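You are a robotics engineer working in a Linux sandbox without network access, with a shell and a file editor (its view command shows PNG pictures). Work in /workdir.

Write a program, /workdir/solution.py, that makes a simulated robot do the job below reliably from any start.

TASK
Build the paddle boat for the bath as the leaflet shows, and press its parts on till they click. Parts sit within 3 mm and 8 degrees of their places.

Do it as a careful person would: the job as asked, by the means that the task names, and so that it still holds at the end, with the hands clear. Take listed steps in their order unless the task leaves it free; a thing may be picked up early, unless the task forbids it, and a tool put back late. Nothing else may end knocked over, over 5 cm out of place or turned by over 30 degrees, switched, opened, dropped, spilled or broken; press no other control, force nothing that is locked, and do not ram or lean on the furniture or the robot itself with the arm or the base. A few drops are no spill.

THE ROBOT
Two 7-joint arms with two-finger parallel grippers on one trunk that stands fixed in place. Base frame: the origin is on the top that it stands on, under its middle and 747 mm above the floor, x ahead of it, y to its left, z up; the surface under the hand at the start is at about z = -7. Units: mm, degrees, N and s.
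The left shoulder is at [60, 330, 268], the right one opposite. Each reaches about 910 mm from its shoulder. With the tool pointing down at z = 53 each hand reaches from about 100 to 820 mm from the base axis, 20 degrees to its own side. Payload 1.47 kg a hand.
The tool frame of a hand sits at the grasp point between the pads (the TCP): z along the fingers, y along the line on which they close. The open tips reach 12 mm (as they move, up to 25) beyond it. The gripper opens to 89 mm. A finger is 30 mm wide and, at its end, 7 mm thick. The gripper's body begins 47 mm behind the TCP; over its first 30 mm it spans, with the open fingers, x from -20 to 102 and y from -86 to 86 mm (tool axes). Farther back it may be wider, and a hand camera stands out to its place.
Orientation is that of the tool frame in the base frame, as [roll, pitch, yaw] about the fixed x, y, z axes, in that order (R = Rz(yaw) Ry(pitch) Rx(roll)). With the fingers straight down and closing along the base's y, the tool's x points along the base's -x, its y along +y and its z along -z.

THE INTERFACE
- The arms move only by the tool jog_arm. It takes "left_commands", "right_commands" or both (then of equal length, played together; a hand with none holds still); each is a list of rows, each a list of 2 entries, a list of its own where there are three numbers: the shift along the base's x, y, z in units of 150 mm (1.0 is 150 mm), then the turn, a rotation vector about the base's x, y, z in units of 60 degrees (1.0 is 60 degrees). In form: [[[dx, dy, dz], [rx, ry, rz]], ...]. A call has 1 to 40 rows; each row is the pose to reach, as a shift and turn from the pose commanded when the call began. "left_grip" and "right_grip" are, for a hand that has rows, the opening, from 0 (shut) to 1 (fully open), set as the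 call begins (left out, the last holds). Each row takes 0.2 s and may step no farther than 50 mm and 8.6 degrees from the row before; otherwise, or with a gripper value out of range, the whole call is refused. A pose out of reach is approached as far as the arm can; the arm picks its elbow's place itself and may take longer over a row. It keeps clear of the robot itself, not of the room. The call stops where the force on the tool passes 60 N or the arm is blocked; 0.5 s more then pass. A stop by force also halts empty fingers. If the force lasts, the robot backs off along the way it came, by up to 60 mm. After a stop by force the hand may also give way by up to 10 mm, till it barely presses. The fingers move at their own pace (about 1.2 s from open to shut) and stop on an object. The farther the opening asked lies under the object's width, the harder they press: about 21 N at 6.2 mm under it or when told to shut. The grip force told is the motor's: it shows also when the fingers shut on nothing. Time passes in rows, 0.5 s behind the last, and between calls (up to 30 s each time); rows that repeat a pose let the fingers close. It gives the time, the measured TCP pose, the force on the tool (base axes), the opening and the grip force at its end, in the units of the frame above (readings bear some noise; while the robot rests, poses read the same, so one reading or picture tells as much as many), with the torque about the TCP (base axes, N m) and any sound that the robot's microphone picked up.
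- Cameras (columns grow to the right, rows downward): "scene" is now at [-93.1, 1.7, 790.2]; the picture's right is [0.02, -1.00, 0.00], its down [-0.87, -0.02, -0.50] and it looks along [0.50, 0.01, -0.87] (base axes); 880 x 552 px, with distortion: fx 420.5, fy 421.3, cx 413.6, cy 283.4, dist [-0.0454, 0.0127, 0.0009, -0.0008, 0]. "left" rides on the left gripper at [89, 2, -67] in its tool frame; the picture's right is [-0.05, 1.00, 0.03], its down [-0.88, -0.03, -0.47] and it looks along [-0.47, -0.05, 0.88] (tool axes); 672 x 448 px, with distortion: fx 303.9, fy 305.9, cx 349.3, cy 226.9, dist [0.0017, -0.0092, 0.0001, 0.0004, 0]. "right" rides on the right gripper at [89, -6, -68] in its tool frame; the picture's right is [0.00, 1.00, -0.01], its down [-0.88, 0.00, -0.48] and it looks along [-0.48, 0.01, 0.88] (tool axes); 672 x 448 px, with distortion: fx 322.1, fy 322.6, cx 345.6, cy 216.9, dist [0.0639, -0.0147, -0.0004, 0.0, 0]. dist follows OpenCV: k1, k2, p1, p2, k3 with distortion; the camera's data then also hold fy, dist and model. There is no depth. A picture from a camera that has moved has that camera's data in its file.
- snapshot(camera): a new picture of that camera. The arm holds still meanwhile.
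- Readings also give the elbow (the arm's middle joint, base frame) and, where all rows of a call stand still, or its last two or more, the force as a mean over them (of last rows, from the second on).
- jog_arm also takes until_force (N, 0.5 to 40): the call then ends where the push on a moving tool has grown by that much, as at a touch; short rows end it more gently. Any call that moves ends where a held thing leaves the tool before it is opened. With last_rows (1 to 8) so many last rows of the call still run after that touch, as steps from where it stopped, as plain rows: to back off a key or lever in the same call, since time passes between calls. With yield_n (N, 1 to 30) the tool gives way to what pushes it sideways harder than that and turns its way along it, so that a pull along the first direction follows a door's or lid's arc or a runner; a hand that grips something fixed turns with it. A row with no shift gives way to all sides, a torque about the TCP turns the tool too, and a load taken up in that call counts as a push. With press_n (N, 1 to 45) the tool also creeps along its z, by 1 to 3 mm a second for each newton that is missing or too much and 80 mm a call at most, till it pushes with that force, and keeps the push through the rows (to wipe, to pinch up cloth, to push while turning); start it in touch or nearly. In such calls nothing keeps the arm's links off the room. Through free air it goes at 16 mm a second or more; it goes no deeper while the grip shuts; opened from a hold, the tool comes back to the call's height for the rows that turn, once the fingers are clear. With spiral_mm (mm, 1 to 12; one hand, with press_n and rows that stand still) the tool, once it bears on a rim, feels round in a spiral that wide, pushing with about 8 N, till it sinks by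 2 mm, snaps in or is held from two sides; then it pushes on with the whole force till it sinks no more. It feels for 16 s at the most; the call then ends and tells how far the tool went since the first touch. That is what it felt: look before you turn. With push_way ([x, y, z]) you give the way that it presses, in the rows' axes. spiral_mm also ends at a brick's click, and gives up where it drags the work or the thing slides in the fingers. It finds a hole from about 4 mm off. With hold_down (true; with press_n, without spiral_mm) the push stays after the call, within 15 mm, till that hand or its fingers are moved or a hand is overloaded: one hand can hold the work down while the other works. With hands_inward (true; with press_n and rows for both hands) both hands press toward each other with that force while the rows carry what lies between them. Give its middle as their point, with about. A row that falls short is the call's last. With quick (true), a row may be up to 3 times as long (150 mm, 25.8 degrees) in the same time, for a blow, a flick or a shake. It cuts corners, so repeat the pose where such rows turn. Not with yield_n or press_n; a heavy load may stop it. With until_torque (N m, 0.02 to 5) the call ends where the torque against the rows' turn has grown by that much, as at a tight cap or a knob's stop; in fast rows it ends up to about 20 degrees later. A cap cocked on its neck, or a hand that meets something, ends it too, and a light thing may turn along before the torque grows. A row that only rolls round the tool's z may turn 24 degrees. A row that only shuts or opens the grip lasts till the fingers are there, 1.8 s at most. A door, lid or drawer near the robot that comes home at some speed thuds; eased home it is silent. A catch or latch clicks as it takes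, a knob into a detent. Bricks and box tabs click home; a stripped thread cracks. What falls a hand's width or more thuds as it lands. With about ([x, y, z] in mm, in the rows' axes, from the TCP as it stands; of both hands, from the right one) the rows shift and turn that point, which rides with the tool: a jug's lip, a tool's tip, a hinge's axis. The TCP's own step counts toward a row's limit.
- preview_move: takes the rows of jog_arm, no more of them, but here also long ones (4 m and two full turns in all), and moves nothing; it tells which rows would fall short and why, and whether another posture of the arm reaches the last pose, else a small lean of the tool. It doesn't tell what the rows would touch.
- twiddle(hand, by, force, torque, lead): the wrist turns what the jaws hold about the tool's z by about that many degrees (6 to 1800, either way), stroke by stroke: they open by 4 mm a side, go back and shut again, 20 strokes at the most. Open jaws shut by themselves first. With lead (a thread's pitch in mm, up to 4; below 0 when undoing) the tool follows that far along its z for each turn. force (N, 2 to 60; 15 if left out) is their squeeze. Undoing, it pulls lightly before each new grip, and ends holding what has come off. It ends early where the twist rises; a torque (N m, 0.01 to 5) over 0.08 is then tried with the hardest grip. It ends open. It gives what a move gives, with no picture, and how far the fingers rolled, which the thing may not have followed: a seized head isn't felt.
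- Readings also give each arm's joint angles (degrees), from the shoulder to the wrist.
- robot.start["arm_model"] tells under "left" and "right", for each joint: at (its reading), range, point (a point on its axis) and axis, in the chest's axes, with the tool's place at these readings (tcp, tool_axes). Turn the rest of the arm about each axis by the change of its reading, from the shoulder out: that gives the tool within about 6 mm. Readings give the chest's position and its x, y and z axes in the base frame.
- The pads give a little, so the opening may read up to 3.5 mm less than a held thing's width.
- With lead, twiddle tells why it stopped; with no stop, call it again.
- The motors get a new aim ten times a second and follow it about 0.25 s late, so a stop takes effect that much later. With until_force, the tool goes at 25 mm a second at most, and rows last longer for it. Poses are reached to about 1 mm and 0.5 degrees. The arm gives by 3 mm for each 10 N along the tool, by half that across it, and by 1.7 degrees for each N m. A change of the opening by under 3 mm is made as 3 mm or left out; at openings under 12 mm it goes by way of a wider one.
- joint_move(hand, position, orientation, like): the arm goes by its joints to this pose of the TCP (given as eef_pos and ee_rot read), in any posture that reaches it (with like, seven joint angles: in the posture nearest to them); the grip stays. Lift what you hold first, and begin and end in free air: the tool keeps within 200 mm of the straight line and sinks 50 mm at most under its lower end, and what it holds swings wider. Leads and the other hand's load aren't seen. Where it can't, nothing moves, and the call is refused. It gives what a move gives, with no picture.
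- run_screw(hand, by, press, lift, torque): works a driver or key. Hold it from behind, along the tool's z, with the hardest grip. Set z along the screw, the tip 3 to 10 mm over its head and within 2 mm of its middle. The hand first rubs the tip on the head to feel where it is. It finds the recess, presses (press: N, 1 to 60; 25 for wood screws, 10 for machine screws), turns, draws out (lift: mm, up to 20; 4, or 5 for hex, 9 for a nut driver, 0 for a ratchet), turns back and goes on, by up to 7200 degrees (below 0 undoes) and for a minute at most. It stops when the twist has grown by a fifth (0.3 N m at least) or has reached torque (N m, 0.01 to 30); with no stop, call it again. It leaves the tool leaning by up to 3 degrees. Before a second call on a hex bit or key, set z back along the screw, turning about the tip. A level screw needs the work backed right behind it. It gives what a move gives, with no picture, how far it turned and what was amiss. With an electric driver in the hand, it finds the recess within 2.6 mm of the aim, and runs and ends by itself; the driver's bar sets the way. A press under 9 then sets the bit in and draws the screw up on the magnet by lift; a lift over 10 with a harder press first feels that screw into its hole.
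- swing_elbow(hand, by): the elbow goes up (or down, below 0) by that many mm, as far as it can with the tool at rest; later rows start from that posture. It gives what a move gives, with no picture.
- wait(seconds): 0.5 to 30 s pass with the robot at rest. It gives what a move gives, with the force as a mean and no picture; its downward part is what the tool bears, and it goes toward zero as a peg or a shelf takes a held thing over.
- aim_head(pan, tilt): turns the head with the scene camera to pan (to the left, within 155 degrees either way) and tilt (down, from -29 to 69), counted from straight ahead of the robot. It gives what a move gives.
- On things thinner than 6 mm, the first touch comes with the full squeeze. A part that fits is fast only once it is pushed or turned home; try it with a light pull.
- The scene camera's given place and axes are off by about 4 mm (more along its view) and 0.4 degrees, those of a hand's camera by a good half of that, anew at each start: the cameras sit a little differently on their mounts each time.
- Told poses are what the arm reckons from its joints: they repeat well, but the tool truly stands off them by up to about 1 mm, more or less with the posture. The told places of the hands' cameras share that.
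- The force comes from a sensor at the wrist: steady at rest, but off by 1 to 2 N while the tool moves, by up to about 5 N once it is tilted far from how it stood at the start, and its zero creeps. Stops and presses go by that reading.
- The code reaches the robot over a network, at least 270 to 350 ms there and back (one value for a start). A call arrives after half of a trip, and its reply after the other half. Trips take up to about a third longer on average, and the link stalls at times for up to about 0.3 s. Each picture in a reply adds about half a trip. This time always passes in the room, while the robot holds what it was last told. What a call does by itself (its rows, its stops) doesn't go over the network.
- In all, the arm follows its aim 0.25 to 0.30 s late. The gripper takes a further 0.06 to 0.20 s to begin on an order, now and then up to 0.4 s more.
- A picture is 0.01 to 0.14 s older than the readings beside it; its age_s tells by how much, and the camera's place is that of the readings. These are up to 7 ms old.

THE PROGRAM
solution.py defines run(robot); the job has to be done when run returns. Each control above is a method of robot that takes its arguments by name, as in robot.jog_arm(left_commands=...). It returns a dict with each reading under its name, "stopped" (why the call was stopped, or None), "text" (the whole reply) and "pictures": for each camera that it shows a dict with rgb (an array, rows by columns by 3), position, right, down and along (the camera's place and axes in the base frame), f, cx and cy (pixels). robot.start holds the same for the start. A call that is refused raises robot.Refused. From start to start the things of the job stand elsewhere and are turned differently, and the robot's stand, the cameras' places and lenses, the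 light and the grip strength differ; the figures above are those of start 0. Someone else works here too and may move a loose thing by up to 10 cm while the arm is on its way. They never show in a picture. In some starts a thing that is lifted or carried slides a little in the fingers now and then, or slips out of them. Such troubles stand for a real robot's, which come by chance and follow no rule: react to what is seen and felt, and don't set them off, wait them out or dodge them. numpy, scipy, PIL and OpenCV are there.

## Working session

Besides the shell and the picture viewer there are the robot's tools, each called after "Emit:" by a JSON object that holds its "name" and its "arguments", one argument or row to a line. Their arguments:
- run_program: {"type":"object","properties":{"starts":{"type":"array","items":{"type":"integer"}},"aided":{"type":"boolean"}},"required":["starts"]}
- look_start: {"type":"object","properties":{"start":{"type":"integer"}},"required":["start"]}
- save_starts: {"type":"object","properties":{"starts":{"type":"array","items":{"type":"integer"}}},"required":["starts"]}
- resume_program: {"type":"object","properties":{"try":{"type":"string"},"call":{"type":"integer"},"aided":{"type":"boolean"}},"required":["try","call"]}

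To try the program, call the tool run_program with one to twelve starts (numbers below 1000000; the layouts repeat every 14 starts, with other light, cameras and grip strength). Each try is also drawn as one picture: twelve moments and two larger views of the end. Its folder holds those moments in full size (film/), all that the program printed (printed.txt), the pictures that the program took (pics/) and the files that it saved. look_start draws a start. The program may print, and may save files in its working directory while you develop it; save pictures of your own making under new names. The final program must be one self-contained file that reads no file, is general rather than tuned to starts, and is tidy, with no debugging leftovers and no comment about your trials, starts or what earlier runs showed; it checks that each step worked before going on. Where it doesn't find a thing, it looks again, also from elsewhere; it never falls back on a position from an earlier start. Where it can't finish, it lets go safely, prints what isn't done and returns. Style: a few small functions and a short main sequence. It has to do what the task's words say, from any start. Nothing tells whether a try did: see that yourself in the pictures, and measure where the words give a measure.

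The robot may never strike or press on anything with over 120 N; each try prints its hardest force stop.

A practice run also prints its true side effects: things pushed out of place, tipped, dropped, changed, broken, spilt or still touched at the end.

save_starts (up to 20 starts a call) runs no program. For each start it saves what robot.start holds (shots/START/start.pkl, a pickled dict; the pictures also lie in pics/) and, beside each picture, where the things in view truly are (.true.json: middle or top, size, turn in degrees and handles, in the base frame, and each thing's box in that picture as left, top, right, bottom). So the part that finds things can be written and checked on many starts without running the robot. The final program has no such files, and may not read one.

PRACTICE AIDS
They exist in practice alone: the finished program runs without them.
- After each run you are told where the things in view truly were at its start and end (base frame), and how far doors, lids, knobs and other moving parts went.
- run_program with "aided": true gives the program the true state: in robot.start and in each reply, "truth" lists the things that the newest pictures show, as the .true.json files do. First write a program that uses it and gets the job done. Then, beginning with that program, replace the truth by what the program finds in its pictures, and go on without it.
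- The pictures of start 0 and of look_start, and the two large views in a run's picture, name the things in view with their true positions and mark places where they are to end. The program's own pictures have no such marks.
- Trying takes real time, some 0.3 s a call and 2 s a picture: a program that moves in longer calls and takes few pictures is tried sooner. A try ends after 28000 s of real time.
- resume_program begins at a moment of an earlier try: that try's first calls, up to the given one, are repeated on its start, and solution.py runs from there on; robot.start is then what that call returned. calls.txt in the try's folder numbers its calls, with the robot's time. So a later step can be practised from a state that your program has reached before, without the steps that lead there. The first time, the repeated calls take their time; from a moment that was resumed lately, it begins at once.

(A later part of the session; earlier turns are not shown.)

Emit:
{"name": "run_program", "arguments": {
  "starts": [71,72,73,74,75,76,77,78,80,81,82,97],
  "aided": true
}}

```text
start 71: the program ran to its end; ended at 1998 s after 1043 calls; force stops 0; side effects: none; picture: runs/038_start71/film.png
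truly, at the start (base frame, mm): boat hull middle [283.0, 321.0, 31.0], turned -153.0 degrees; paddle wheel middle [506.0, 96.0, 35.0], turned 64.0 degrees; life ring middle [476.0, 353.0, 12.0], turned 19.0 degrees; boat cabin middle [499.0, 465.0, 27.0], turned -165.0 degrees; axle clip middle [396.0, 168.0, 14.0], turned -100.0 degrees; axle clip middle [353.0, 55.0, 14.0], turned -97.0 degrees; deck vent middle [357.0, 140.0, 17.0], turned 47.0 degrees; deck vent middle [201.0, 97.0, 14.0], turned -148.0 degrees; wheelhouse middle [596.0, 609.0, 21.0], turned 168.0 degrees; smokestack middle [373.0, 608.0, 19.0], turned -139.0 degrees; smokestack crown middle [341.0, 462.0, 14.0], turned -66.0 degrees; duck captain middle [430.0, 27.0, 19.0], turned -94.0 degrees; boat mast middle [528.0, 183.0, 15.0], turned -149.0 degrees; boat flag middle [440.0, -55.0, 14.0], turned 104.0 degrees; bath boat board middle [421.0, 290.0, 3.0], turned -102.0 degrees; boat leaflet middle [695.0, 242.0, 126.0], turned -101.0 degrees
truly, at the end (base frame, mm): boat hull middle [336.0, 110.0, 31.0], turned -98.0 degrees; paddle wheel middle [355.0, 227.0, 42.0], turned 82.0 degrees; life ring middle [339.0, 132.0, 85.0], turned -4.0 degrees; boat cabin middle [336.0, 110.0, 66.0], turned -98.0 degrees; axle clip middle [318.0, 233.0, 57.0], turned 81.0 degrees; axle clip middle [389.0, 223.0, 57.0], turned 83.0 degrees; deck vent middle [323.0, 177.0, 63.0], turned -52.0 degrees; deck vent middle [369.0, 171.0, 63.0], turned 125.0 degrees; wheelhouse middle [333.0, 87.0, 96.0], turned 82.0 degrees; smokestack middle [340.0, 132.0, 104.0], turned 64.0 degrees; wheelhouse roof middle [333.0, 87.0, 114.0], turned 81.0 degrees; smokestack crown middle [340.0, 132.0, 129.0], turned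 95.0 degrees; duck captain middle [326.0, 40.0, 68.0], turned -98.0 degrees; boat mast middle [321.0, 1.0, 87.0], turned -95.0 degrees; boat flag middle [323.0, 13.0, 132.0], turned -100.0 degrees; folded pajama top middle [532.0, -363.0, 30.0], turned -12.0 degrees
117 the fingers don't hold the part
349 the push finds no hold
1030 the boat has moved
wall 3549 cpu 398 MB 447

start 72: the program ran to its end; ended at 1903 s after 958 calls; force stops 0; side effects: none; picture: runs/038_start72/film.png
truly, at the start (base frame, mm): boat hull middle [530.0, -60.0, 27.0], turned 1.0 degrees; ballast block middle [467.0, 23.0, 20.0], turned 111.0 degrees; paddle wheel middle [756.0, -44.0, 31.0], turned -1.0 degrees; life ring middle [362.0, -120.0, 11.0], turned -79.0 degrees; boat cabin middle [330.0, 20.0, 24.0], turned -59.0 degrees; axle clip middle [835.0, -64.0, 12.0], turned -88.0 degrees; axle clip middle [716.0, -128.0, 12.0], turned 166.0 degrees; deck vent middle [661.0, 105.0, 15.0], turned 103.0 degrees; deck vent middle [818.0, 86.0, 15.0], turned -48.0 degrees; wheelhouse middle [219.0, 101.0, 20.0], turned 48.0 degrees; smokestack middle [257.0, 0.0, 16.0], turned 128.0 degrees; wheelhouse roof middle [247.0, -124.0, 12.0], turned 174.0 degrees; smokestack crown middle [404.0, -142.0, 12.0], turned -6.0 degrees; duck captain middle [559.0, -204.0, 10.0], turned 82.0 degrees; boat mast middle [600.0, 12.0, 13.0], turned 122.0 degrees; boat flag middle [685.0, 36.0, 12.0], turned -76.0 degrees
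truly, at the end (base frame, mm): boat hull middle [497.0, -40.0, 27.0], turned 107.0 degrees; paddle wheel middle [528.0, -139.0, 37.0], turned 107.0 degrees; life ring middle [503.0, -58.0, 74.0], turned -98.0 degrees; boat cabin middle [497.0, -40.0, 58.0], turned 107.0 degrees; axle clip middle [557.0, -131.0, 50.0], turned 106.0 degrees; axle clip middle [497.0, -149.0, 50.0], turned 106.0 degrees; deck vent middle [493.0, -100.0, 55.0], turned 11.0 degrees; deck vent middle [533.0, -88.0, 55.0], turned -11.0 degrees; wheelhouse middle [491.0, -20.0, 84.0], turned 107.0 degrees; smokestack middle [502.0, -59.0, 91.0], turned -85.0 degrees; wheelhouse roof middle [491.0, -20.0, 100.0], turned 107.0 degrees; smokestack crown middle [502.0, -59.0, 114.0], turned -14.0 degrees; duck captain middle [479.0, 20.0, 60.0], turned 107.0 degrees; boat mast middle [469.0, 53.0, 76.0], turned 86.0 degrees; boat flag middle [472.0, 43.0, 116.0], turned 107.0 degrees; boat leaflet middle [523.0, 306.0, 128.0], turned -1.0 degrees
849 the fingers don't hold the part
wall 3623 cpu 481 MB 414

start 73: the program ran to its end; ended at 2000 s after 976 calls; force stops 0; side effects: none; picture: runs/038_start73/film.png
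truly, at the start (base frame, mm): boat hull middle [271.0, 365.0, 23.0], turned -99.0 degrees; paddle wheel middle [377.0, 138.0, 28.0], turned 170.0 degrees; life ring middle [479.0, 574.0, 7.0], turned 74.0 degrees; boat cabin middle [446.0, 416.0, 20.0], turned 107.0 degrees; axle clip middle [214.0, 161.0, 8.0], turned -121.0 degrees; axle clip middle [269.0, -3.0, 2.0], turned 122.0 degrees; deck vent middle [335.0, 197.0, 11.0], turned -21.0 degrees; deck vent middle [232.0, 95.0, 11.0], turned -105.0 degrees; wheelhouse middle [350.0, 689.0, 17.0], turned -179.0 degrees; smokestack middle [240.0, 776.0, 6.0], turned -13.0 degrees; wheelhouse roof middle [484.0, 668.0, 8.0], turned -21.0 degrees; smokestack crown middle [379.0, 574.0, 8.0], turned 71.0 degrees; duck captain middle [319.0, 292.0, 12.0], turned -136.0 degrees; boat mast middle [402.0, 8.0, 6.0], turned -101.0 degrees; boat flag middle [434.0, 204.0, 9.0], turned -165.0 degrees; boat leaflet middle [612.0, 344.0, 127.0], turned -93.0 degrees
truly, at the end (base frame, mm): boat hull middle [364.0, 206.0, 23.0], turned -88.0 degrees; paddle wheel middle [360.0, 315.0, 34.0], turned -88.0 degrees; life ring middle [363.0, 227.0, 73.0], turned 49.0 degrees; boat cabin middle [364.0, 206.0, 56.0], turned -88.0 degrees; axle clip middle [327.0, 314.0, 47.0], turned -87.0 degrees; axle clip middle [392.0, 316.0, 47.0], turned -87.0 degrees; deck vent middle [340.0, 265.0, 53.0], turned 89.0 degrees; deck vent middle [383.0, 266.0, 53.0], turned 1.0 degrees; wheelhouse middle [365.0, 185.0, 83.0], turned 92.0 degrees; smokestack middle [363.0, 227.0, 90.0], turned -8.0 degrees; wheelhouse roof middle [365.0, 185.0, 99.0], turned -88.0 degrees; smokestack crown middle [363.0, 227.0, 114.0], turned 46.0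 degrees; duck captain middle [366.0, 142.0, 57.0], turned -88.0 degrees; boat mast middle [368.0, 106.0, 75.0], turned -75.0 degrees; boat flag middle [367.0, 117.0, 116.0], turned -88.0 degrees; bath boat board middle [329.0, 367.0, -2.0], turned -92.0 degrees
900 the flag doesn't slide on
wall 3888 cpu 503 MB 413

start 74: the program ran to its end; ended at 1757 s after 877 calls; force stops 0; side effects: none; picture: runs/038_start74/film.png
truly, at the start (base frame, mm): boat hull middle [468.0, 46.0, 23.0], turned 16.0 degrees; ballast block middle [328.0, -59.0, 15.0], turned 34.0 degrees; paddle wheel middle [670.0, 40.0, 28.0], turned -15.0 degrees; life ring middle [117.0, 160.0, 5.0], turned 43.0 degrees; boat cabin middle [220.0, 93.0, 20.0], turned 77.0 degrees; axle clip middle [680.0, 250.0, 7.0], turned -140.0 degrees; axle clip middle [525.0, 252.0, 7.0], turned -133.0 degrees; deck vent middle [406.0, 129.0, 10.0], turned -36.0 degrees; deck vent middle [623.0, 251.0, 10.0], turned 16.0 degrees; wheelhouse middle [70.0, -131.0, 9.0], turned -160.0 degrees; smokestack middle [158.0, 12.0, 11.0], turned -172.0 degrees; wheelhouse roof middle [336.0, 192.0, 6.0], turned 1.0 degrees; smokestack crown middle [329.0, 102.0, 7.0], turned 31.0 degrees; duck captain middle [722.0, 248.0, 11.0], turned -7.0 degrees; boat mast middle [610.0, 161.0, 8.0], turned -120.0 degrees; boat flag middle [379.0, 262.0, 7.0], turned 4.0 degrees
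truly, at the end (base frame, mm): boat hull middle [461.0, 61.0, 23.0], turned 90.0 degrees; paddle wheel middle [461.0, -56.0, 34.0], turned 90.0 degrees; life ring middle [462.0, 38.0, 76.0], turned 139.0 degrees; boat cabin middle [461.0, 61.0, 57.0], turned 90.0 degrees; axle clip middle [496.0, -56.0, 48.0], turned -89.0 degrees; axle clip middle [426.0, -56.0, 48.0], turned -91.0 degrees; deck vent middle [484.0, -3.0, 54.0], turned -43.0 degrees; deck vent middle [438.0, -3.0, 54.0], turned -74.0 degrees; wheelhouse middle [461.0, 84.0, 87.0], turned -90.0 degrees; smokestack middle [461.0, 39.0, 94.0], turned -46.0 degrees; wheelhouse roof middle [461.0, 84.0, 104.0], turned 90.0 degrees; smokestack crown middle [461.0, 39.0, 120.0], turned 31.0 degrees; duck captain middle [461.0, 129.0, 60.0], turned 91.0 degrees; boat mast middle [461.0, 168.0, 78.0], turned 92.0 degrees; boat flag middle [461.0, 157.0, 122.0], turned 90.0 degrees; boat leaflet middle [373.0, 390.0, 124.0], turned 14.0 degrees
wall 3574 cpu 472 MB 420

start 75: the program ran to its end; ended at 2452 s after 1112 calls; force stops 0; side effects: none; picture: runs/038_start75/film.png
truly, at the start (base frame, mm): boat hull middle [263.0, 388.0, 28.0], turned 75.0 degrees; ballast block middle [505.0, 452.0, 21.0], turned -43.0 degrees; paddle wheel middle [253.0, 157.0, 33.0], turned -1.0 degrees; life ring middle [158.0, 560.0, 4.0], turned -171.0 degrees; boat cabin middle [419.0, 440.0, 25.0], turned -82.0 degrees; axle clip middle [366.0, 30.0, 12.0], turned 38.0 degrees; axle clip middle [183.0, 70.0, 12.0], turned 101.0 degrees; deck vent middle [73.0, 227.0, 9.0], turned -44.0 degrees; deck vent middle [402.0, 312.0, 15.0], turned -60.0 degrees; wheelhouse middle [233.0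, 771.0, 14.0], turned -64.0 degrees; smokestack middle [407.0, 662.0, 17.0], turned -50.0 degrees; wheelhouse roof middle [476.0, 602.0, 12.0], turned 150.0 degrees; smokestack crown middle [268.0, 572.0, 12.0], turned 55.0 degrees; duck captain middle [434.0, 135.0, 17.0], turned 33.0 degrees; boat mast middle [331.0, 170.0, 13.0], turned 44.0 degrees; boat flag middle [196.0, 367.0, 13.0], turned -110.0 degrees
truly, at the end (base frame, mm): boat hull middle [379.0, 114.0, 28.0], turned 75.0 degrees; paddle wheel middle [349.0, 3.0, 40.0], turned 75.0 degrees; life ring middle [373.0, 93.0, 81.0], turned -55.0 degrees; boat cabin middle [379.0, 114.0, 62.0], turned 75.0 degrees; axle clip middle [315.0, 12.0, 54.0], turned -105.0 degrees; axle clip middle [382.0, -6.0, 54.0], turned 74.0 degrees; deck vent middle [384.0, 47.0, 59.0], turned 172.0 degrees; deck vent middle [340.0, 59.0, 59.0], turned 23.0 degrees; wheelhouse middle [385.0, 136.0, 91.0], turned 75.0 degrees; smokestack middle [373.0, 93.0, 99.0], turned 13.0 degrees; wheelhouse roof middle [385.0, 136.0, 109.0], turned 75.0 degrees; smokestack crown middle [373.0, 93.0, 124.0], turned -35.0 degrees; duck captain middle [397.0, 179.0, 65.0], turned 75.0 degrees; boat mast middle [407.0, 216.0, 83.0], turned -83.0 degrees; boat flag middle [404.0, 205.0, 126.0], turned 75.0 degrees; bath boat board middle [357.0, 350.0, 1.0], turned -94.0 degrees
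379 the vent has moved
418 something is in the way
534 no free way for the left arm
560 no free way for the left arm
585 no free way for the left arm
610 no free way for the left arm
908 it found no way there; nothing moved
wall 4043 cpu 570 MB 437

start 76: the program ran to its end; ended at 2279 s after 1073 calls; force stops 0; side effects: none; picture: runs/038_start76/film.png
truly, at the start (base frame, mm): boat hull middle [536.0, -153.0, 26.0], turned -9.0 degrees; ballast block middle [297.0, -147.0, 18.0], turned 113.0 degrees; paddle wheel middle [663.0, -104.0, 30.0], turned -115.0 degrees; life ring middle [433.0, 27.0, 9.0], turned 49.0 degrees; boat cabin middle [400.0, -282.0, 16.0], turned -59.0 degrees; axle clip middle [769.0, -117.0, 10.0], turned 59.0 degrees; axle clip middle [862.0, -69.0, 10.0], turned -76.0 degrees; deck vent middle [513.0, -68.0, 13.0], turned -103.0 degrees; deck vent middle [820.0, -81.0, 13.0], turned 21.0 degrees; wheelhouse middle [178.0, -240.0, 12.0], turned 23.0 degrees; smokestack middle [118.0, -136.0, 8.0], turned 33.0 degrees; wheelhouse roof middle [189.0, -6.0, 6.0], turned 121.0 degrees; smokestack crown middle [382.0, -31.0, 10.0], turned -1.0 degrees; duck captain middle [609.0, -1.0, 14.0], turned -77.0 degrees; boat mast middle [556.0, -226.0, 11.0], turned 142.0 degrees; boat flag middle [745.0, -207.0, 11.0], turned 178.0 degrees
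truly, at the end (base frame, mm): boat hull middle [312.0, -97.0, 25.0], turned 90.0 degrees; paddle wheel middle [313.0, -208.0, 36.0], turned -90.0 degrees; life ring middle [312.0, -117.0, 76.0], turned 70.0 degrees; boat cabin middle [312.0, -97.0, 58.0], turned 90.0 degrees; axle clip middle [279.0, -208.0, 50.0], turned -90.0 degrees; axle clip middle [346.0, -207.0, 50.0], turned 90.0 degrees; deck vent middle [334.0, -157.0, 55.0], turned -120.0 degrees; deck vent middle [290.0, -157.0, 55.0], turned 177.0 degrees; wheelhouse middle [312.0, -75.0, 86.0], turned -90.0 degrees; smokestack middle [312.0, -117.0, 93.0], turned -11.0 degrees; wheelhouse roof middle [312.0, -75.0, 103.0], turned 91.0 degrees; smokestack crown middle [312.0, -117.0, 117.0], turned 93.0 degrees; duck captain middle [311.0, -31.0, 60.0], turned 90.0 degrees; boat mast middle [311.0, 5.0, 78.0], turned 20.0 degrees; boat flag middle [311.0, -6.0, 120.0], turned 90.0 degrees
wall 4045 cpu 561 MB 418

start 77: the program ran to its end; ended at 2201 s after 1060 calls; force stops 0; side effects: none; picture: runs/038_start77/film.png
truly, at the start (base frame, mm): boat hull middle [251.0, 374.0, 25.0], turned -92.0 degrees; ballast block middle [391.0, 516.0, 18.0], turned 41.0 degrees; paddle wheel middle [328.0, 183.0, 29.0], turned 16.0 degrees; life ring middle [351.0, 450.0, 9.0], turned -46.0 degrees; boat cabin middle [196.0, 612.0, 22.0], turned -85.0 degrees; axle clip middle [177.0, 124.0, 8.0], turned 149.0 degrees; axle clip middle [189.0, 281.0, 10.0], turned 69.0 degrees; deck vent middle [177.0, 58.0, 9.0], turned -145.0 degrees; deck vent middle [376.0, 237.0, 13.0], turned 170.0 degrees; wheelhouse middle [474.0, 682.0, 18.0], turned 57.0 degrees; smokestack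 middle [301.0, 747.0, 8.0], turned 152.0 degrees; wheelhouse roof middle [195.0, 791.0, 3.0], turned -54.0 degrees; smokestack crown middle [125.0, 478.0, 3.0], turned 106.0 degrees; duck captain middle [391.0, 377.0, 14.0], turned 151.0 degrees; boat mast middle [186.0, 213.0, 11.0], turned 99.0 degrees; boat flag middle [428.0, 257.0, 10.0], turned 105.0 degrees
truly, at the end (base frame, mm): boat hull middle [323.0, 137.0, 25.0], turned 90.0 degrees; paddle wheel middle [325.0, 28.0, 36.0], turned 91.0 degrees; life ring middle [324.0, 117.0, 75.0], turned -59.0 degrees; boat cabin middle [323.0, 137.0, 57.0], turned 91.0 degrees; axle clip middle [356.0, 28.0, 49.0], turned 91.0 degrees; axle clip middle [292.0, 28.0, 49.0], turned -90.0 degrees; deck vent middle [302.0, 77.0, 54.0], turned -77.0 degrees; deck vent middle [345.0, 78.0, 54.0], turned -16.0 degrees; wheelhouse middle [323.0, 158.0, 84.0], turned -90.0 degrees; smokestack middle [323.0, 116.0, 92.0], turned -34.0 degrees; wheelhouse roof middle [323.0, 158.0, 101.0], turned 91.0 degrees; smokestack crown middle [323.0, 116.0, 115.0], turned -6.0 degrees; duck captain middle [323.0, 201.0, 59.0], turned 91.0 degrees; boat mast middle [322.0, 236.0, 77.0], turned 13.0 degrees; boat flag middle [322.0, 226.0, 117.0], turned 91.0 degrees; bath boat board middle [341.0, 378.0, -1.0], turned -88.0 degrees
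183 the fingers don't hold the part
367 it found no way there; nothing moved
376 something is in the way
931 the mast has turned in the fingers
wall 3839 cpu 494 MB 406

start 78: the program ran to its end; ended at 2204 s after 1051 calls; force stops 0; side effects: none; picture: runs/038_start78/film.png
truly, at the start (base frame, mm): boat hull middle [550.0, -261.0, 25.0], turned 81.0 degrees; ballast block middle [394.0, -205.0, 17.0], turned -175.0 degrees; paddle wheel middle [725.0, -170.0, 30.0], turned 108.0 degrees; life ring middle [281.0, -99.0, 7.0], turned 35.0 degrees; boat cabin middle [423.0, -137.0, 22.0], turned -7.0 degrees; axle clip middle [722.0, -283.0, 8.0], turned -7.0 degrees; axle clip middle [869.0, -296.0, 8.0], turned -115.0 degrees; deck vent middle [767.0, -68.0, 11.0], turned 71.0 degrees; deck vent middle [705.0, -63.0, 11.0], turned -151.0 degrees; wheelhouse middle [352.0, 87.0, 17.0], turned 109.0 degrees; smokestack middle [283.0, 15.0, 13.0], turned -45.0 degrees; wheelhouse roof middle [508.0, -42.0, 8.0], turned 178.0 degrees; smokestack crown middle [527.0, 46.0, 8.0], turned -21.0 degrees; duck captain middle [647.0, -86.0, 13.0], turned 50.0 degrees; boat mast middle [843.0, -175.0, 9.0], turned -150.0 degrees; boat flag middle [653.0, -22.0, 9.0], turned -23.0 degrees
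truly, at the end (base frame, mm): boat hull middle [421.0, -108.0, 25.0], turned 74.0 degrees; paddle wheel middle [389.0, -223.0, 37.0], turned -106.0 degrees; life ring middle [415.0, -130.0, 80.0], turned -62.0 degrees; boat cabin middle [421.0, -108.0, 60.0], turned 74.0 degrees; axle clip middle [353.0, -213.0, 51.0], turned -106.0 degrees; axle clip middle [422.0, -233.0, 51.0], turned 74.0 degrees; deck vent middle [425.0, -178.0, 57.0], turned -39.0 degrees; deck vent middle [380.0, -164.0, 57.0], turned 121.0 degrees; wheelhouse middle [428.0, -86.0, 90.0], turned 74.0 degrees; smokestack middle [415.0, -130.0, 98.0], turned -16.0 degrees; wheelhouse roof middle [428.0, -86.0, 109.0], turned -106.0 degrees; smokestack crown middle [415.0, -130.0, 124.0], turned -106.0 degrees; duck captain middle [441.0, -40.0, 62.0], turned 73.0 degrees; boat mast middle [452.0, -2.0, 82.0], turned 117.0 degrees; boat flag middle [449.0, -14.0, 127.0], turned 75.0 degrees
324 it found no way there; nothing moved
439 the fingers don't hold the part
519 the vent doesn't slide on
wall 3845 cpu 439 MB 421

start 80: the program ran to its end; ended at 1822 s after 900 calls; force stops 0; side effects: none; picture: runs/038_start80/film.png
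truly, at the start (base frame, mm): boat hull middle [262.0, 379.0, 27.0], turned 43.0 degrees; paddle wheel middle [210.0, 176.0, 28.0], turned 87.0 degrees; life ring middle [506.0, 573.0, 10.0], turned 81.0 degrees; boat cabin middle [471.0, 429.0, 24.0], turned -89.0 degrees; axle clip middle [514.0, 73.0, 12.0], turned -131.0 degrees; axle clip middle [227.0, 86.0, 12.0], turned -128.0 degrees; deck vent middle [391.0, -86.0, 8.0], turned 68.0 degrees; deck vent middle [426.0, -18.0, 8.0], turned -68.0 degrees; smokestack middle [537.0, 677.0, 9.0], turned 48.0 degrees; wheelhouse roof middle [298.0, 606.0, 11.0], turned -143.0 degrees; smokestack crown middle [531.0, 456.0, 12.0], turned -16.0 degrees; duck captain middle [347.0, 168.0, 16.0], turned -166.0 degrees; boat mast middle [397.0, 112.0, 12.0], turned 28.0 degrees; boat flag middle [414.0, 181.0, 12.0], turned 6.0 degrees; folded pajama top middle [560.0, -319.0, 29.0], turned -8.0 degrees; folded pajama top middle [560.0, -311.0, 8.0], turned -10.0 degrees
truly, at the end (base frame, mm): boat hull middle [342.0, 97.0, 27.0], turned 71.0 degrees; paddle wheel middle [307.0, -9.0, 38.0], turned 72.0 degrees; life ring middle [335.0, 78.0, 78.0], turned 15.0 degrees; boat cabin middle [342.0, 97.0, 60.0], turned 71.0 degrees; axle clip middle [338.0, -19.0, 51.0], turned 72.0 degrees; axle clip middle [275.0, 2.0, 51.0], turned -109.0 degrees; deck vent middle [343.0, 33.0, 57.0], turned 136.0 degrees; deck vent middle [302.0, 47.0, 57.0], turned -126.0 degrees; wheelhouse middle [349.0, 118.0, 88.0], turned -108.0 degrees; smokestack middle [335.0, 77.0, 95.0], turned -50.0 degrees; wheelhouse roof middle [349.0, 118.0, 105.0], turned 72.0 degrees; smokestack crown middle [335.0, 77.0, 119.0], turned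 40.0 degrees; duck captain middle [362.0, 159.0, 62.0], turned 73.0 degrees; boat mast middle [374.0, 194.0, 80.0], turned -119.0 degrees; boat flag middle [371.0, 183.0, 121.0], turned 71.0 degrees; bath boat board middle [411.0, 326.0, 1.0], turned -99.0 degrees
739 it found no way there; nothing moved
wall 3166 cpu 340 MB 418

start 81: the program ran to its end; ended at 1944 s after 944 calls; force stops 0; side effects: none; picture: runs/038_start81/film.png
truly, at the start (base frame, mm): boat hull middle [247.0, 390.0, 30.0], turned -87.0 degrees; ballast block middle [182.0, 616.0, 22.0], turned 131.0 degrees; paddle wheel middle [327.0, 207.0, 34.0], turned -85.0 degrees; life ring middle [158.0, 441.0, 12.0], turned 64.0 degrees; boat cabin middle [345.0, 596.0, 27.0], turned -142.0 degrees; axle clip middle [166.0, 343.0, 14.0], turned 53.0 degrees; axle clip middle [167.0, 219.0, 14.0], turned 33.0 degrees; deck vent middle [418.0, 141.0, 17.0], turned -18.0 degrees; deck vent middle [481.0, 217.0, 17.0], turned 30.0 degrees; wheelhouse middle [282.0, 705.0, 23.0], turned 56.0 degrees; smokestack middle [360.0, 727.0, 18.0], turned 89.0 degrees; wheelhouse roof middle [125.0, 670.0, 11.0], turned 19.0 degrees; smokestack crown middle [450.0, 433.0, 14.0], turned -17.0 degrees; duck captain middle [333.0, 370.0, 18.0], turned 12.0 degrees; boat mast middle [425.0, 93.0, 15.0], turned -26.0 degrees; boat flag middle [384.0, 333.0, 14.0], turned 115.0 degrees
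truly, at the end (base frame, mm): boat hull middle [328.0, 137.0, 30.0], turned 52.0 degrees; paddle wheel middle [258.0, 46.0, 41.0], turned 52.0 degrees; life ring middle [315.0, 120.0, 82.0], turned 66.0 degrees; boat cabin middle [328.0, 137.0, 64.0], turned 52.0 degrees; axle clip middle [285.0, 25.0, 55.0], turned 53.0 degrees; axle clip middle [230.0, 67.0, 55.0], turned -130.0 degrees; deck vent middle [307.0, 73.0, 61.0], turned -109.0 degrees; deck vent middle [272.0, 101.0, 61.0], turned -88.0 degrees; wheelhouse middle [342.0, 155.0, 93.0], turned 52.0 degrees; smokestack middle [315.0, 120.0, 100.0], turned 31.0 degrees; wheelhouse roof middle [342.0, 155.0, 110.0], turned -128.0 degrees; smokestack crown middle [315.0, 120.0, 125.0], turned -64.0 degrees; duck captain middle [370.0, 190.0, 66.0], turned 53.0 degrees; boat mast middle [393.0, 220.0, 84.0], turned 29.0 degrees; boat flag middle [386.0, 212.0, 128.0], turned 52.0 degrees; boat leaflet middle [592.0, 410.0, 138.0], turned -87.0 degrees
154 the fingers don't hold the part
736 the boat has moved
wall 3913 cpu 584 MB 429

start 82: the program ran to its end; ended at 2063 s after 1009 calls; force stops 0; side effects: none; picture: runs/038_start82/film.png
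truly, at the start (base frame, mm): boat hull middle [509.0, 50.0, 28.0], turned 25.0 degrees; ballast block middle [342.0, -157.0, 13.0], turned -35.0 degrees; paddle wheel middle [716.0, 36.0, 32.0], turned 131.0 degrees; life ring middle [434.0, -72.0, 10.0], turned 40.0 degrees; boat cabin middle [406.0, 158.0, 25.0], turned -14.0 degrees; axle clip middle [699.0, 182.0, 12.0], turned -116.0 degrees; axle clip middle [798.0, 254.0, 12.0], turned 153.0 degrees; deck vent middle [854.0, 145.0, 12.0], turned -29.0 degrees; deck vent middle [657.0, 254.0, 15.0], turned -177.0 degrees; wheelhouse middle [313.0, -231.0, 14.0], turned -175.0 degrees; smokestack middle [110.0, -58.0, 10.0], turned -13.0 degrees; wheelhouse roof middle [168.0, 94.0, 11.0], turned 46.0 degrees; smokestack crown middle [271.0, 139.0, 12.0], turned 89.0 degrees; duck captain middle [744.0, 288.0, 16.0], turned 120.0 degrees; boat mast middle [784.0, 84.0, 12.0], turned 109.0 degrees; boat flag middle [460.0, 208.0, 12.0], turned 124.0 degrees
truly, at the end (base frame, mm): boat hull middle [560.0, 48.0, 28.0], turned 90.0 degrees; paddle wheel middle [560.0, -68.0, 39.0], turned 90.0 degrees; life ring middle [560.0, 27.0, 80.0], turned 162.0 degrees; boat cabin middle [560.0, 48.0, 62.0], turned 90.0 degrees; axle clip middle [595.0, -68.0, 53.0], turned -90.0 degrees; axle clip middle [526.0, -68.0, 53.0], turned -90.0 degrees; deck vent middle [583.0, -15.0, 59.0], turned 41.0 degrees; deck vent middle [537.0, -16.0, 59.0], turned -167.0 degrees; wheelhouse middle [560.0, 70.0, 91.0], turned 90.0 degrees; smokestack middle [560.0, 26.0, 99.0], turned -86.0 degrees; wheelhouse roof middle [560.0, 70.0, 109.0], turned 90.0 degrees; smokestack crown middle [560.0, 26.0, 123.0], turned 119.0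 degrees; duck captain middle [559.0, 116.0, 64.0], turned 90.0 degrees; boat mast middle [559.0, 154.0, 82.0], turned 159.0 degrees; boat flag middle [559.0, 143.0, 126.0], turned 90.0 degrees; boat leaflet middle [435.0, 381.0, 139.0], turned 16.0 degrees
503 it found no way there; nothing moved
517 it found no way there; nothing moved
520 the left arm is held up
522 it found no way there; nothing moved
527 the left arm is held up
549 it found no way there; nothing moved
801 it found no way there; nothing moved
wall 3441 cpu 340 MB 427

start 97: the program ran to its end; ended at 2111 s after 992 calls; force stops 0; side effects: none; picture: runs/038_start97/film.png
truly, at the start (base frame, mm): boat hull middle [238.0, 361.0, 24.0], turned -75.0 degrees; ballast block middle [82.0, 588.0, 9.0], turned 13.0 degrees; paddle wheel middle [195.0, 103.0, 29.0], turned -127.0 degrees; life ring middle [441.0, 480.0, 5.0], turned 162.0 degrees; boat cabin middle [210.0, 567.0, 21.0], turned 118.0 degrees; axle clip middle [136.0, 399.0, 0.0], turned -83.0 degrees; axle clip middle [299.0, 80.0, 7.0], turned 159.0 degrees; deck vent middle [325.0, 417.0, 10.0], turned 40.0 degrees; deck vent middle [445.0, 258.0, 10.0], turned -138.0 degrees; wheelhouse middle [122.0, 708.0, 10.0], turned -48.0 degrees; smokestack middle [395.0, 625.0, 12.0], turned 180.0 degrees; wheelhouse roof middle [320.0, 689.0, 7.0], turned 75.0 degrees; smokestack crown middle [158.0, 452.0, 7.0], turned -69.0 degrees; duck captain middle [417.0, 160.0, 12.0], turned -86.0 degrees; boat mast middle [409.0, 18.0, 5.0], turned -74.0 degrees; boat flag middle [418.0, 353.0, 8.0], turned 150.0 degrees
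truly, at the end (base frame, mm): boat hull middle [285.0, 147.0, 24.0], turned 91.0 degrees; paddle wheel middle [288.0, 26.0, 36.0], turned -89.0 degrees; life ring middle [285.0, 125.0, 79.0], turned -69.0 degrees; boat cabin middle [285.0, 147.0, 59.0], turned 90.0 degrees; axle clip middle [323.0, 27.0, 50.0], turned -90.0 degrees; axle clip middle [250.0, 26.0, 50.0], turned -89.0 degrees; deck vent middle [310.0, 82.0, 56.0], turned -161.0 degrees; deck vent middle [262.0, 81.0, 56.0], turned 101.0 degrees; wheelhouse middle [285.0, 171.0, 90.0], turned 91.0 degrees; smokestack middle [285.0, 125.0, 98.0], turned 45.0 degrees; wheelhouse roof middle [285.0, 171.0, 108.0], turned -89.0 degrees; smokestack crown middle [285.0, 125.0, 124.0], turned -158.0 degrees; duck captain middle [284.0, 218.0, 62.0], turned 91.0 degrees; boat mast middle [284.0, 258.0, 81.0], turned 8.0 degrees; boat flag middle [284.0, 246.0, 126.0], turned 92.0 degrees; boat leaflet middle [590.0, 370.0, 119.0], turned -86.0 degrees
wall 3650 cpu 395 MB 427
```

```bash
cd /workdir; awk 'NR%5==1' /tmp/mon.txt | head -20; pkill -f mon.sh; ls runs/038_start75; grep -n "FAILED\|TAKE\|CHECKPOINT" runs/038_start75/trace.txt | awk -F: '{print $2}' | awk '$1>360 && $1<720' | cut -c1-190
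```

```text
18:39:10 362 3622 1.13 1.92 1.93 2/127 23012
18:44:10 2885 1099 18.94 9.51 4.86 23/189 23155
18:49:11 2881 1103 21.93 16.94 9.34 24/185 23185
18:54:11 2951 1033 20.18 19.67 12.71 23/185 23215
18:59:12 2946 1038 15.12 17.53 13.82 16/188 23248
19:04:12 3024 960 5.37 12.01 12.69 7/189 23282
19:09:12 3101 883 1.86 5.69 9.76 4/189 23313
19:14:12 3295 689 1.90 3.05 7.46 2/188 23344
19:19:12 3348 635 1.02 1.89 5.73 3/190 23377
19:24:12 3427 557 2.59 1.85 4.60 8/188 23410
19:29:12 3491 493 5.01 3.38 4.47 9/190 23443
19:34:13 3204 780 5.21 4.05 4.41 6/185 23489
19:39:13 2719 1264 2.87 3.64 4.14 2/175 23533
19:44:13 1756 2228 0.65 2.00 3.30 2/155 23613
19:49:13 387 3597 0.05 0.84 2.45 1/130 23823
calls.txt
film
film.png
log.pkl
pics
printed.txt
solution.py
states.pkl
trace.txt
369 CHECKPOINT vent
376 TAKE vent left cost 30 (5,1) lean 43/40 w 23.3 [402.1 312.8  16.4] L83 -> [379.  409.6   5.7] L0 t 800.8
379 FAILED the vent has moved ['__enter__', 'holding', 'grip_part']
384 CHECKPOINT vent
414 TAKE vent left cost 98 (52,14) lean 14/70 w 23.3 [444.1 374.1  16.2] L84 -> [390.  349.3   5.7] L0 t 880.9
418 FAILED something is in the way ['grip_part', 'come_down', 'lower']
428 CHECKPOINT vent
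441 TAKE vent left cost 94 (2,2) lean 6/6 w 34.8 [444.1 374.   16.2] L84 -> [398.1 440.5  14.5] L84 t 949.1
470 TAKE vent left cost 31 (5,1) lean 44/40 w 23.3 [395.2 423.8  16.3] L84 -> [395.2 423.4   5.7] L0 t 1021.5
498 TAKE vent left cost 13 (1,3) lean 0/0 w 23.3 [394.8 423.8  23.1] L0 -> [339.   58.6  42.6] L0 t 1079.8
525 CHECKPOINT vent
532 TAKE vent left cost 95 (62,2) lean 38/50 w 23.3 [ 74.  227.7   9.8] L88 -> [443.1 449.8   5.7] L0 t 1149.2
534 FAILED no free way for the left arm ['grip_part', 'travel', 'route', 'route']
539 CHECKPOINT vent
560 TAKE vent left cost 96 (61,2) lean 36/50 w 23.3 [ 73.6 227.6   9.6] L86 -> [443.1 449.8   5.7] L0 t 1231.0
560 FAILED no free way for the left arm ['grip_part', 'travel', 'route', 'route']
564 CHECKPOINT vent
585 TAKE vent left cost 106 (61,2) lean 36/50 w 23.3 [ 73.7 227.8   9.5] L86 -> [443.1 449.8   5.7] L0 t 1302.3
585 FAILED no free way for the left arm ['grip_part', 'travel', 'route', 'route']
589 CHECKPOINT vent
610 TAKE vent left cost 124 (61,2) lean 36/50 w 23.3 [ 73.6 227.8   9.5] L86 -> [443.1 449.8   5.7] L0 t 1378.8
610 FAILED no free way for the left arm ['grip_part', 'travel', 'route', 'route']
614 CHECKPOINT vent
635 TAKE vent left cost 134 (62,2) lean 36/50 w 23.3 [ 73.6 227.7   9.5] L86 -> [443.1 449.8   5.7] L0 t 1455.2
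669 TAKE vent left cost 17 (0,4) lean 0/0 w 23.3 [440.9 448.5  23.1] L0 -> [382.6  46.1  42.6] L0 t 1558.9
705 CHECKPOINT stack
710 TAKE stack left cost 28 (4,0) lean 51/40 w 24.6 [407.4 662.9  17.7] L91 -> [395.2 423.4   5.7] L0 t 1638.7
```

```bash
cd /workdir && awk '$1>=490 && $1<=570' runs/038_start82/trace.txt | cut -c1-190; echo; awk '$1>=325 && $1<=420' runs/038_start71/trace.txt | cut -c1-190; cat dev/show.py
```

```text
490      jog r [-2.9 -1.7 -7. ] [-0.6  0.6  0. ] -> [583.  -15.4 101.3] F [-1.3  0.  20.9] 0.0  
491      jog r [-3.  -1.5 -7. ] [-0.3  0.6 -0.1] -> [582.8 -15.6 100.2] F [-0.4 -0.1 27.7] 0.0 snap 
494 CHECKPOINT stack
499 TAKE stack left cost 53 (27,4) lean 20/70 w 24.7 [109.8 -57.9  10. ] L90 -> [221.8 -68.7   4.4] L0 t 1020.7
503 FAILED it found no way there; nothing moved ['grip_part', 'travel', 'swing', 'call']
510    grip_part stack 0.77 [0.1 0.3 0. ] [0. 0. 0.] err [-0.1  0.3  0. ] lean 90/90
517 FAILED it found no way there; nothing moved ['holding', 'travel', 'swing', 'call']
520 FAILED the left arm is held up ['__enter__', 'holding', 'travel', 'swing']
522 FAILED it found no way there; nothing moved ['put_back', 'travel', 'swing', 'call']
527 FAILED the left arm is held up ['holding', 'put_back', 'travel', 'swing']
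537    fit_boat 0.68 [68, 68, 68] [ 0.  -0.5  0. ] [0.  0.  0.2] err [-0.4  0.1  0.1] lean 0/0
537 CHECKPOINT stack
548 TAKE stack left cost 59 (27,4) lean 20/70 w 24.7 [108.8 -57.7   9.9] L90 -> [221.8 -68.7   4.4] L0 t 1109.9
549 FAILED it found no way there; nothing moved ['grip_part', 'travel', 'swing', 'call']
556    grip_part stack 0.77 [-0.2 -0.   0. ] [0. 0. 0.] err [-0.4  0.2 -0.1] lean 90/90
565    follow_held stack 0.68 [0.1 0.2 0.3] [-0.  0.  0.] err [-0.1  0.4  0.1] lean 0/0

325      jog l [  1.9  -2.2 -55.8] [-0.2  0.2 -0.8] -> [403.  211.3 102.8] F [-0.3 -0.6 -0.4] 28.9  
326    follow_held clip 0.80 [-0.1  0.   0.1] [-0. -0. -0.] err [-1.2 -0.5 -0.4] lean 1/1
326    fit_boat 0.56 [55, 55, 56] [1.2 0.2 0. ] [-0.  -0.   0.1] err [ 1.2 -1.2  1.4] lean 1/0
326    aim [404.7 211.7  86.4] True
328      jog l [-0.5  0.4 -8.8] [ 0.2 -0.2  0.3] -> [404.5 210.9  88.4] F [-0.2 -0.5  0.2] 28.9  stopped in row 6 (left hand): the force 
329    follow_held clip 0.74 [-0.1 -0.  -0.1] [ 0. -0.  0.] err [-1.4  0.2 -0.9] lean 0/0
329    fit_boat 0.49 [49, 49, 49] [0.3 1.6 0. ] [ 0.   0.  -0.1] err [1.4 0.4 1.4] lean 1/0
329    astray [ 0.9  2.1 -2.1] True
330      jog l [ 0.  0. -2.] [0. 0. 0.] -> [405.  210.8  88.5] F [-0.9 -0.1  4.1] 28.9  
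331      jog l [-1.6  0.4 -3.2] [0. 0. 0.] -> [405.  210.9  88.5] F [0.  0.2 8.8] 28.9  
332      jog l [-1.4  0.4 -2.5] [ 0.2  0.4 -0. ] -> [405.  211.   88.3] F [ 0.2  0.5 14.1] 28.9  
339    fit_boat 0.57 [57, 57, 57] [-0.6 -0.1  0. ] [ 0.  -0.   0.2] err [0.9 0.3 1.4] lean 1/0
339    HOME
344      jog l [ 0.  0. -2.] [0. 0. 0.] -> [394.5 215.4  85.7] F [-0.2 -0.6 -0.1] 0.0  
345      jog l [ 0.6 -0.3 -3.2] [0. 0. 0.] -> [395.2 215.   82.3] F [-0.1 -0.3 -0.2] 0.0  
346      jog l [-0.2  0.4 -5.1] [0. 0. 0.] -> [395.6 215.2  79.4] F [-1.9 -1.4  4.2] 0.0  
347      jog l [-1.6 -0.  -7. ] [0.  0.2 0.2] -> [397.6 214.4  79.1] F [-0.5  2.1 16.7] 0.0  
348      jog l [-4.6  1.8 -7. ] [0.5 0.8 0.2] -> [397.8 214.7  78.7] F [ 2.5  1.2 27.5] 0.0  
349      jog l [-5.1  1.6 -7. ] [0.4 0.8 0.1] -> [397.9 215.2  78.2] F [ 5.1  2.2 37.5] 0.0  
349 FAILED the push finds no hold ['press_home', '__enter__', 'pressing', 'press']
360    fit_boat 0.49 [49, 29, 17] [-5.3 -0.2  0. ] [0.  0.  3.7] err [-0.3  0.2  1.4] lean 0/0
360 CHECKPOINT clip
364    fit_boat 0.41 [41, 40, 40] [ 0.2 -1.2  0. ] [0.  0.  0.3] err [-0.2 -0.9  1.4] lean 0/0
364    WHEEL -4.3 err [-0.4  0.5  0.8] lean 0/0
364 TAKE wheel right cost 33 (8,13) lean 20/20 w 46.8 [342.6 225.5  42.8] L0 -> [346.9 224.8  13.2] L0 t 736.4
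366    grip_part wheel 0.60 [-0.4 -0.   0. ] [0. 0. 0.] err [-0.7  0.5  0.8] lean 0/0
379    fit_boat 0.46 [46, 46, 46] [-0.5  0.6  0. ] [ 0.   0.  -0.5] err [-0.6 -0.3  1.4] lean 0/0
379    WHEEL -0.7 err [-0.3 -0.3  0.8] lean 0/0
392    settle clip 0.00 [-0.6 -0.9  2.7] [0.1 6.1 2.3] err [-70.   13.8  47.2] lean 6/90
392    settle clip 0.00 [-1.   0.3  0.3] [0. 0. 1.] err [-70.2  14.   47.4] lean 0/90
396    search clip 7 0.75 err [-0.2  0.6 -0.4] lean 91/90
406    settle mast 0.78 [-0.4  0.1 -1.9] [1.2 0.7 0.2] err [ 0.1 -0.4 -0.1] lean 94/95
406 TAKE clip left cost 45 (7,5) lean 22/70 w 28.7 [464.9 201.3  16.7] L92 -> [480.6 493.7   7.9] L0 t 814.4
408    grip_part clip 0.65 [-0.6 -1.8  0. ] [0. 0. 0.] err [-0.7 -1.5  1.7] lean 92/90
417    follow_held clip 0.82 [-1.5 -0.   3.6] [ 0. -0.  0.] err [-1.  -0.4  0. ] lean 0/2
import sys,pickle,numpy as np
np.set_printoptions(suppress=True,precision=1,linewidth=200)
run,a,b=sys.argv[1],int(sys.argv[2]),int(sys.argv[3]); keys=sys.argv[4:]
start,log=pickle.load(open(f'/workdir/runs/{run}/log.pkl','rb'))
for k in range(a,b+1):
    n,arg,r=log[k-1]
    if isinstance(r,str): print(k,n,'REFUSED',r); continue
    if n=='snapshot':
        print(k,'snap',arg['camera'],[(t['name'][-9:],t.get('centre'),t.get('turn',t.get('yaw')),t.get('tilt')) for t in r.get('truth',[]) if any(x in t['name'] for x in keys)]); continue
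    h=arg.get('hand') or ('left' if 'left_commands' in arg else 'right'); c=arg.get(h+'_commands')
    print(k,n[:3],h[0],f"t{r['t']:.0f}",np.array(c[-1][0])*150 if c else np.array(arg.get('position',0)),'->',np.array(r[h+'_eef_pos']),'w',r[h+'_gripper_width'],'F',np.array(r[h+'_wrist_force']),np.round(r[h+'_joint angles']).astype(int) if 'q' in keys else '',r.get('heard') or '',(r['stopped'] or '')[:90], r['text'].split('t: ')[0][:200].strip() if 'text' in keys else '')
```

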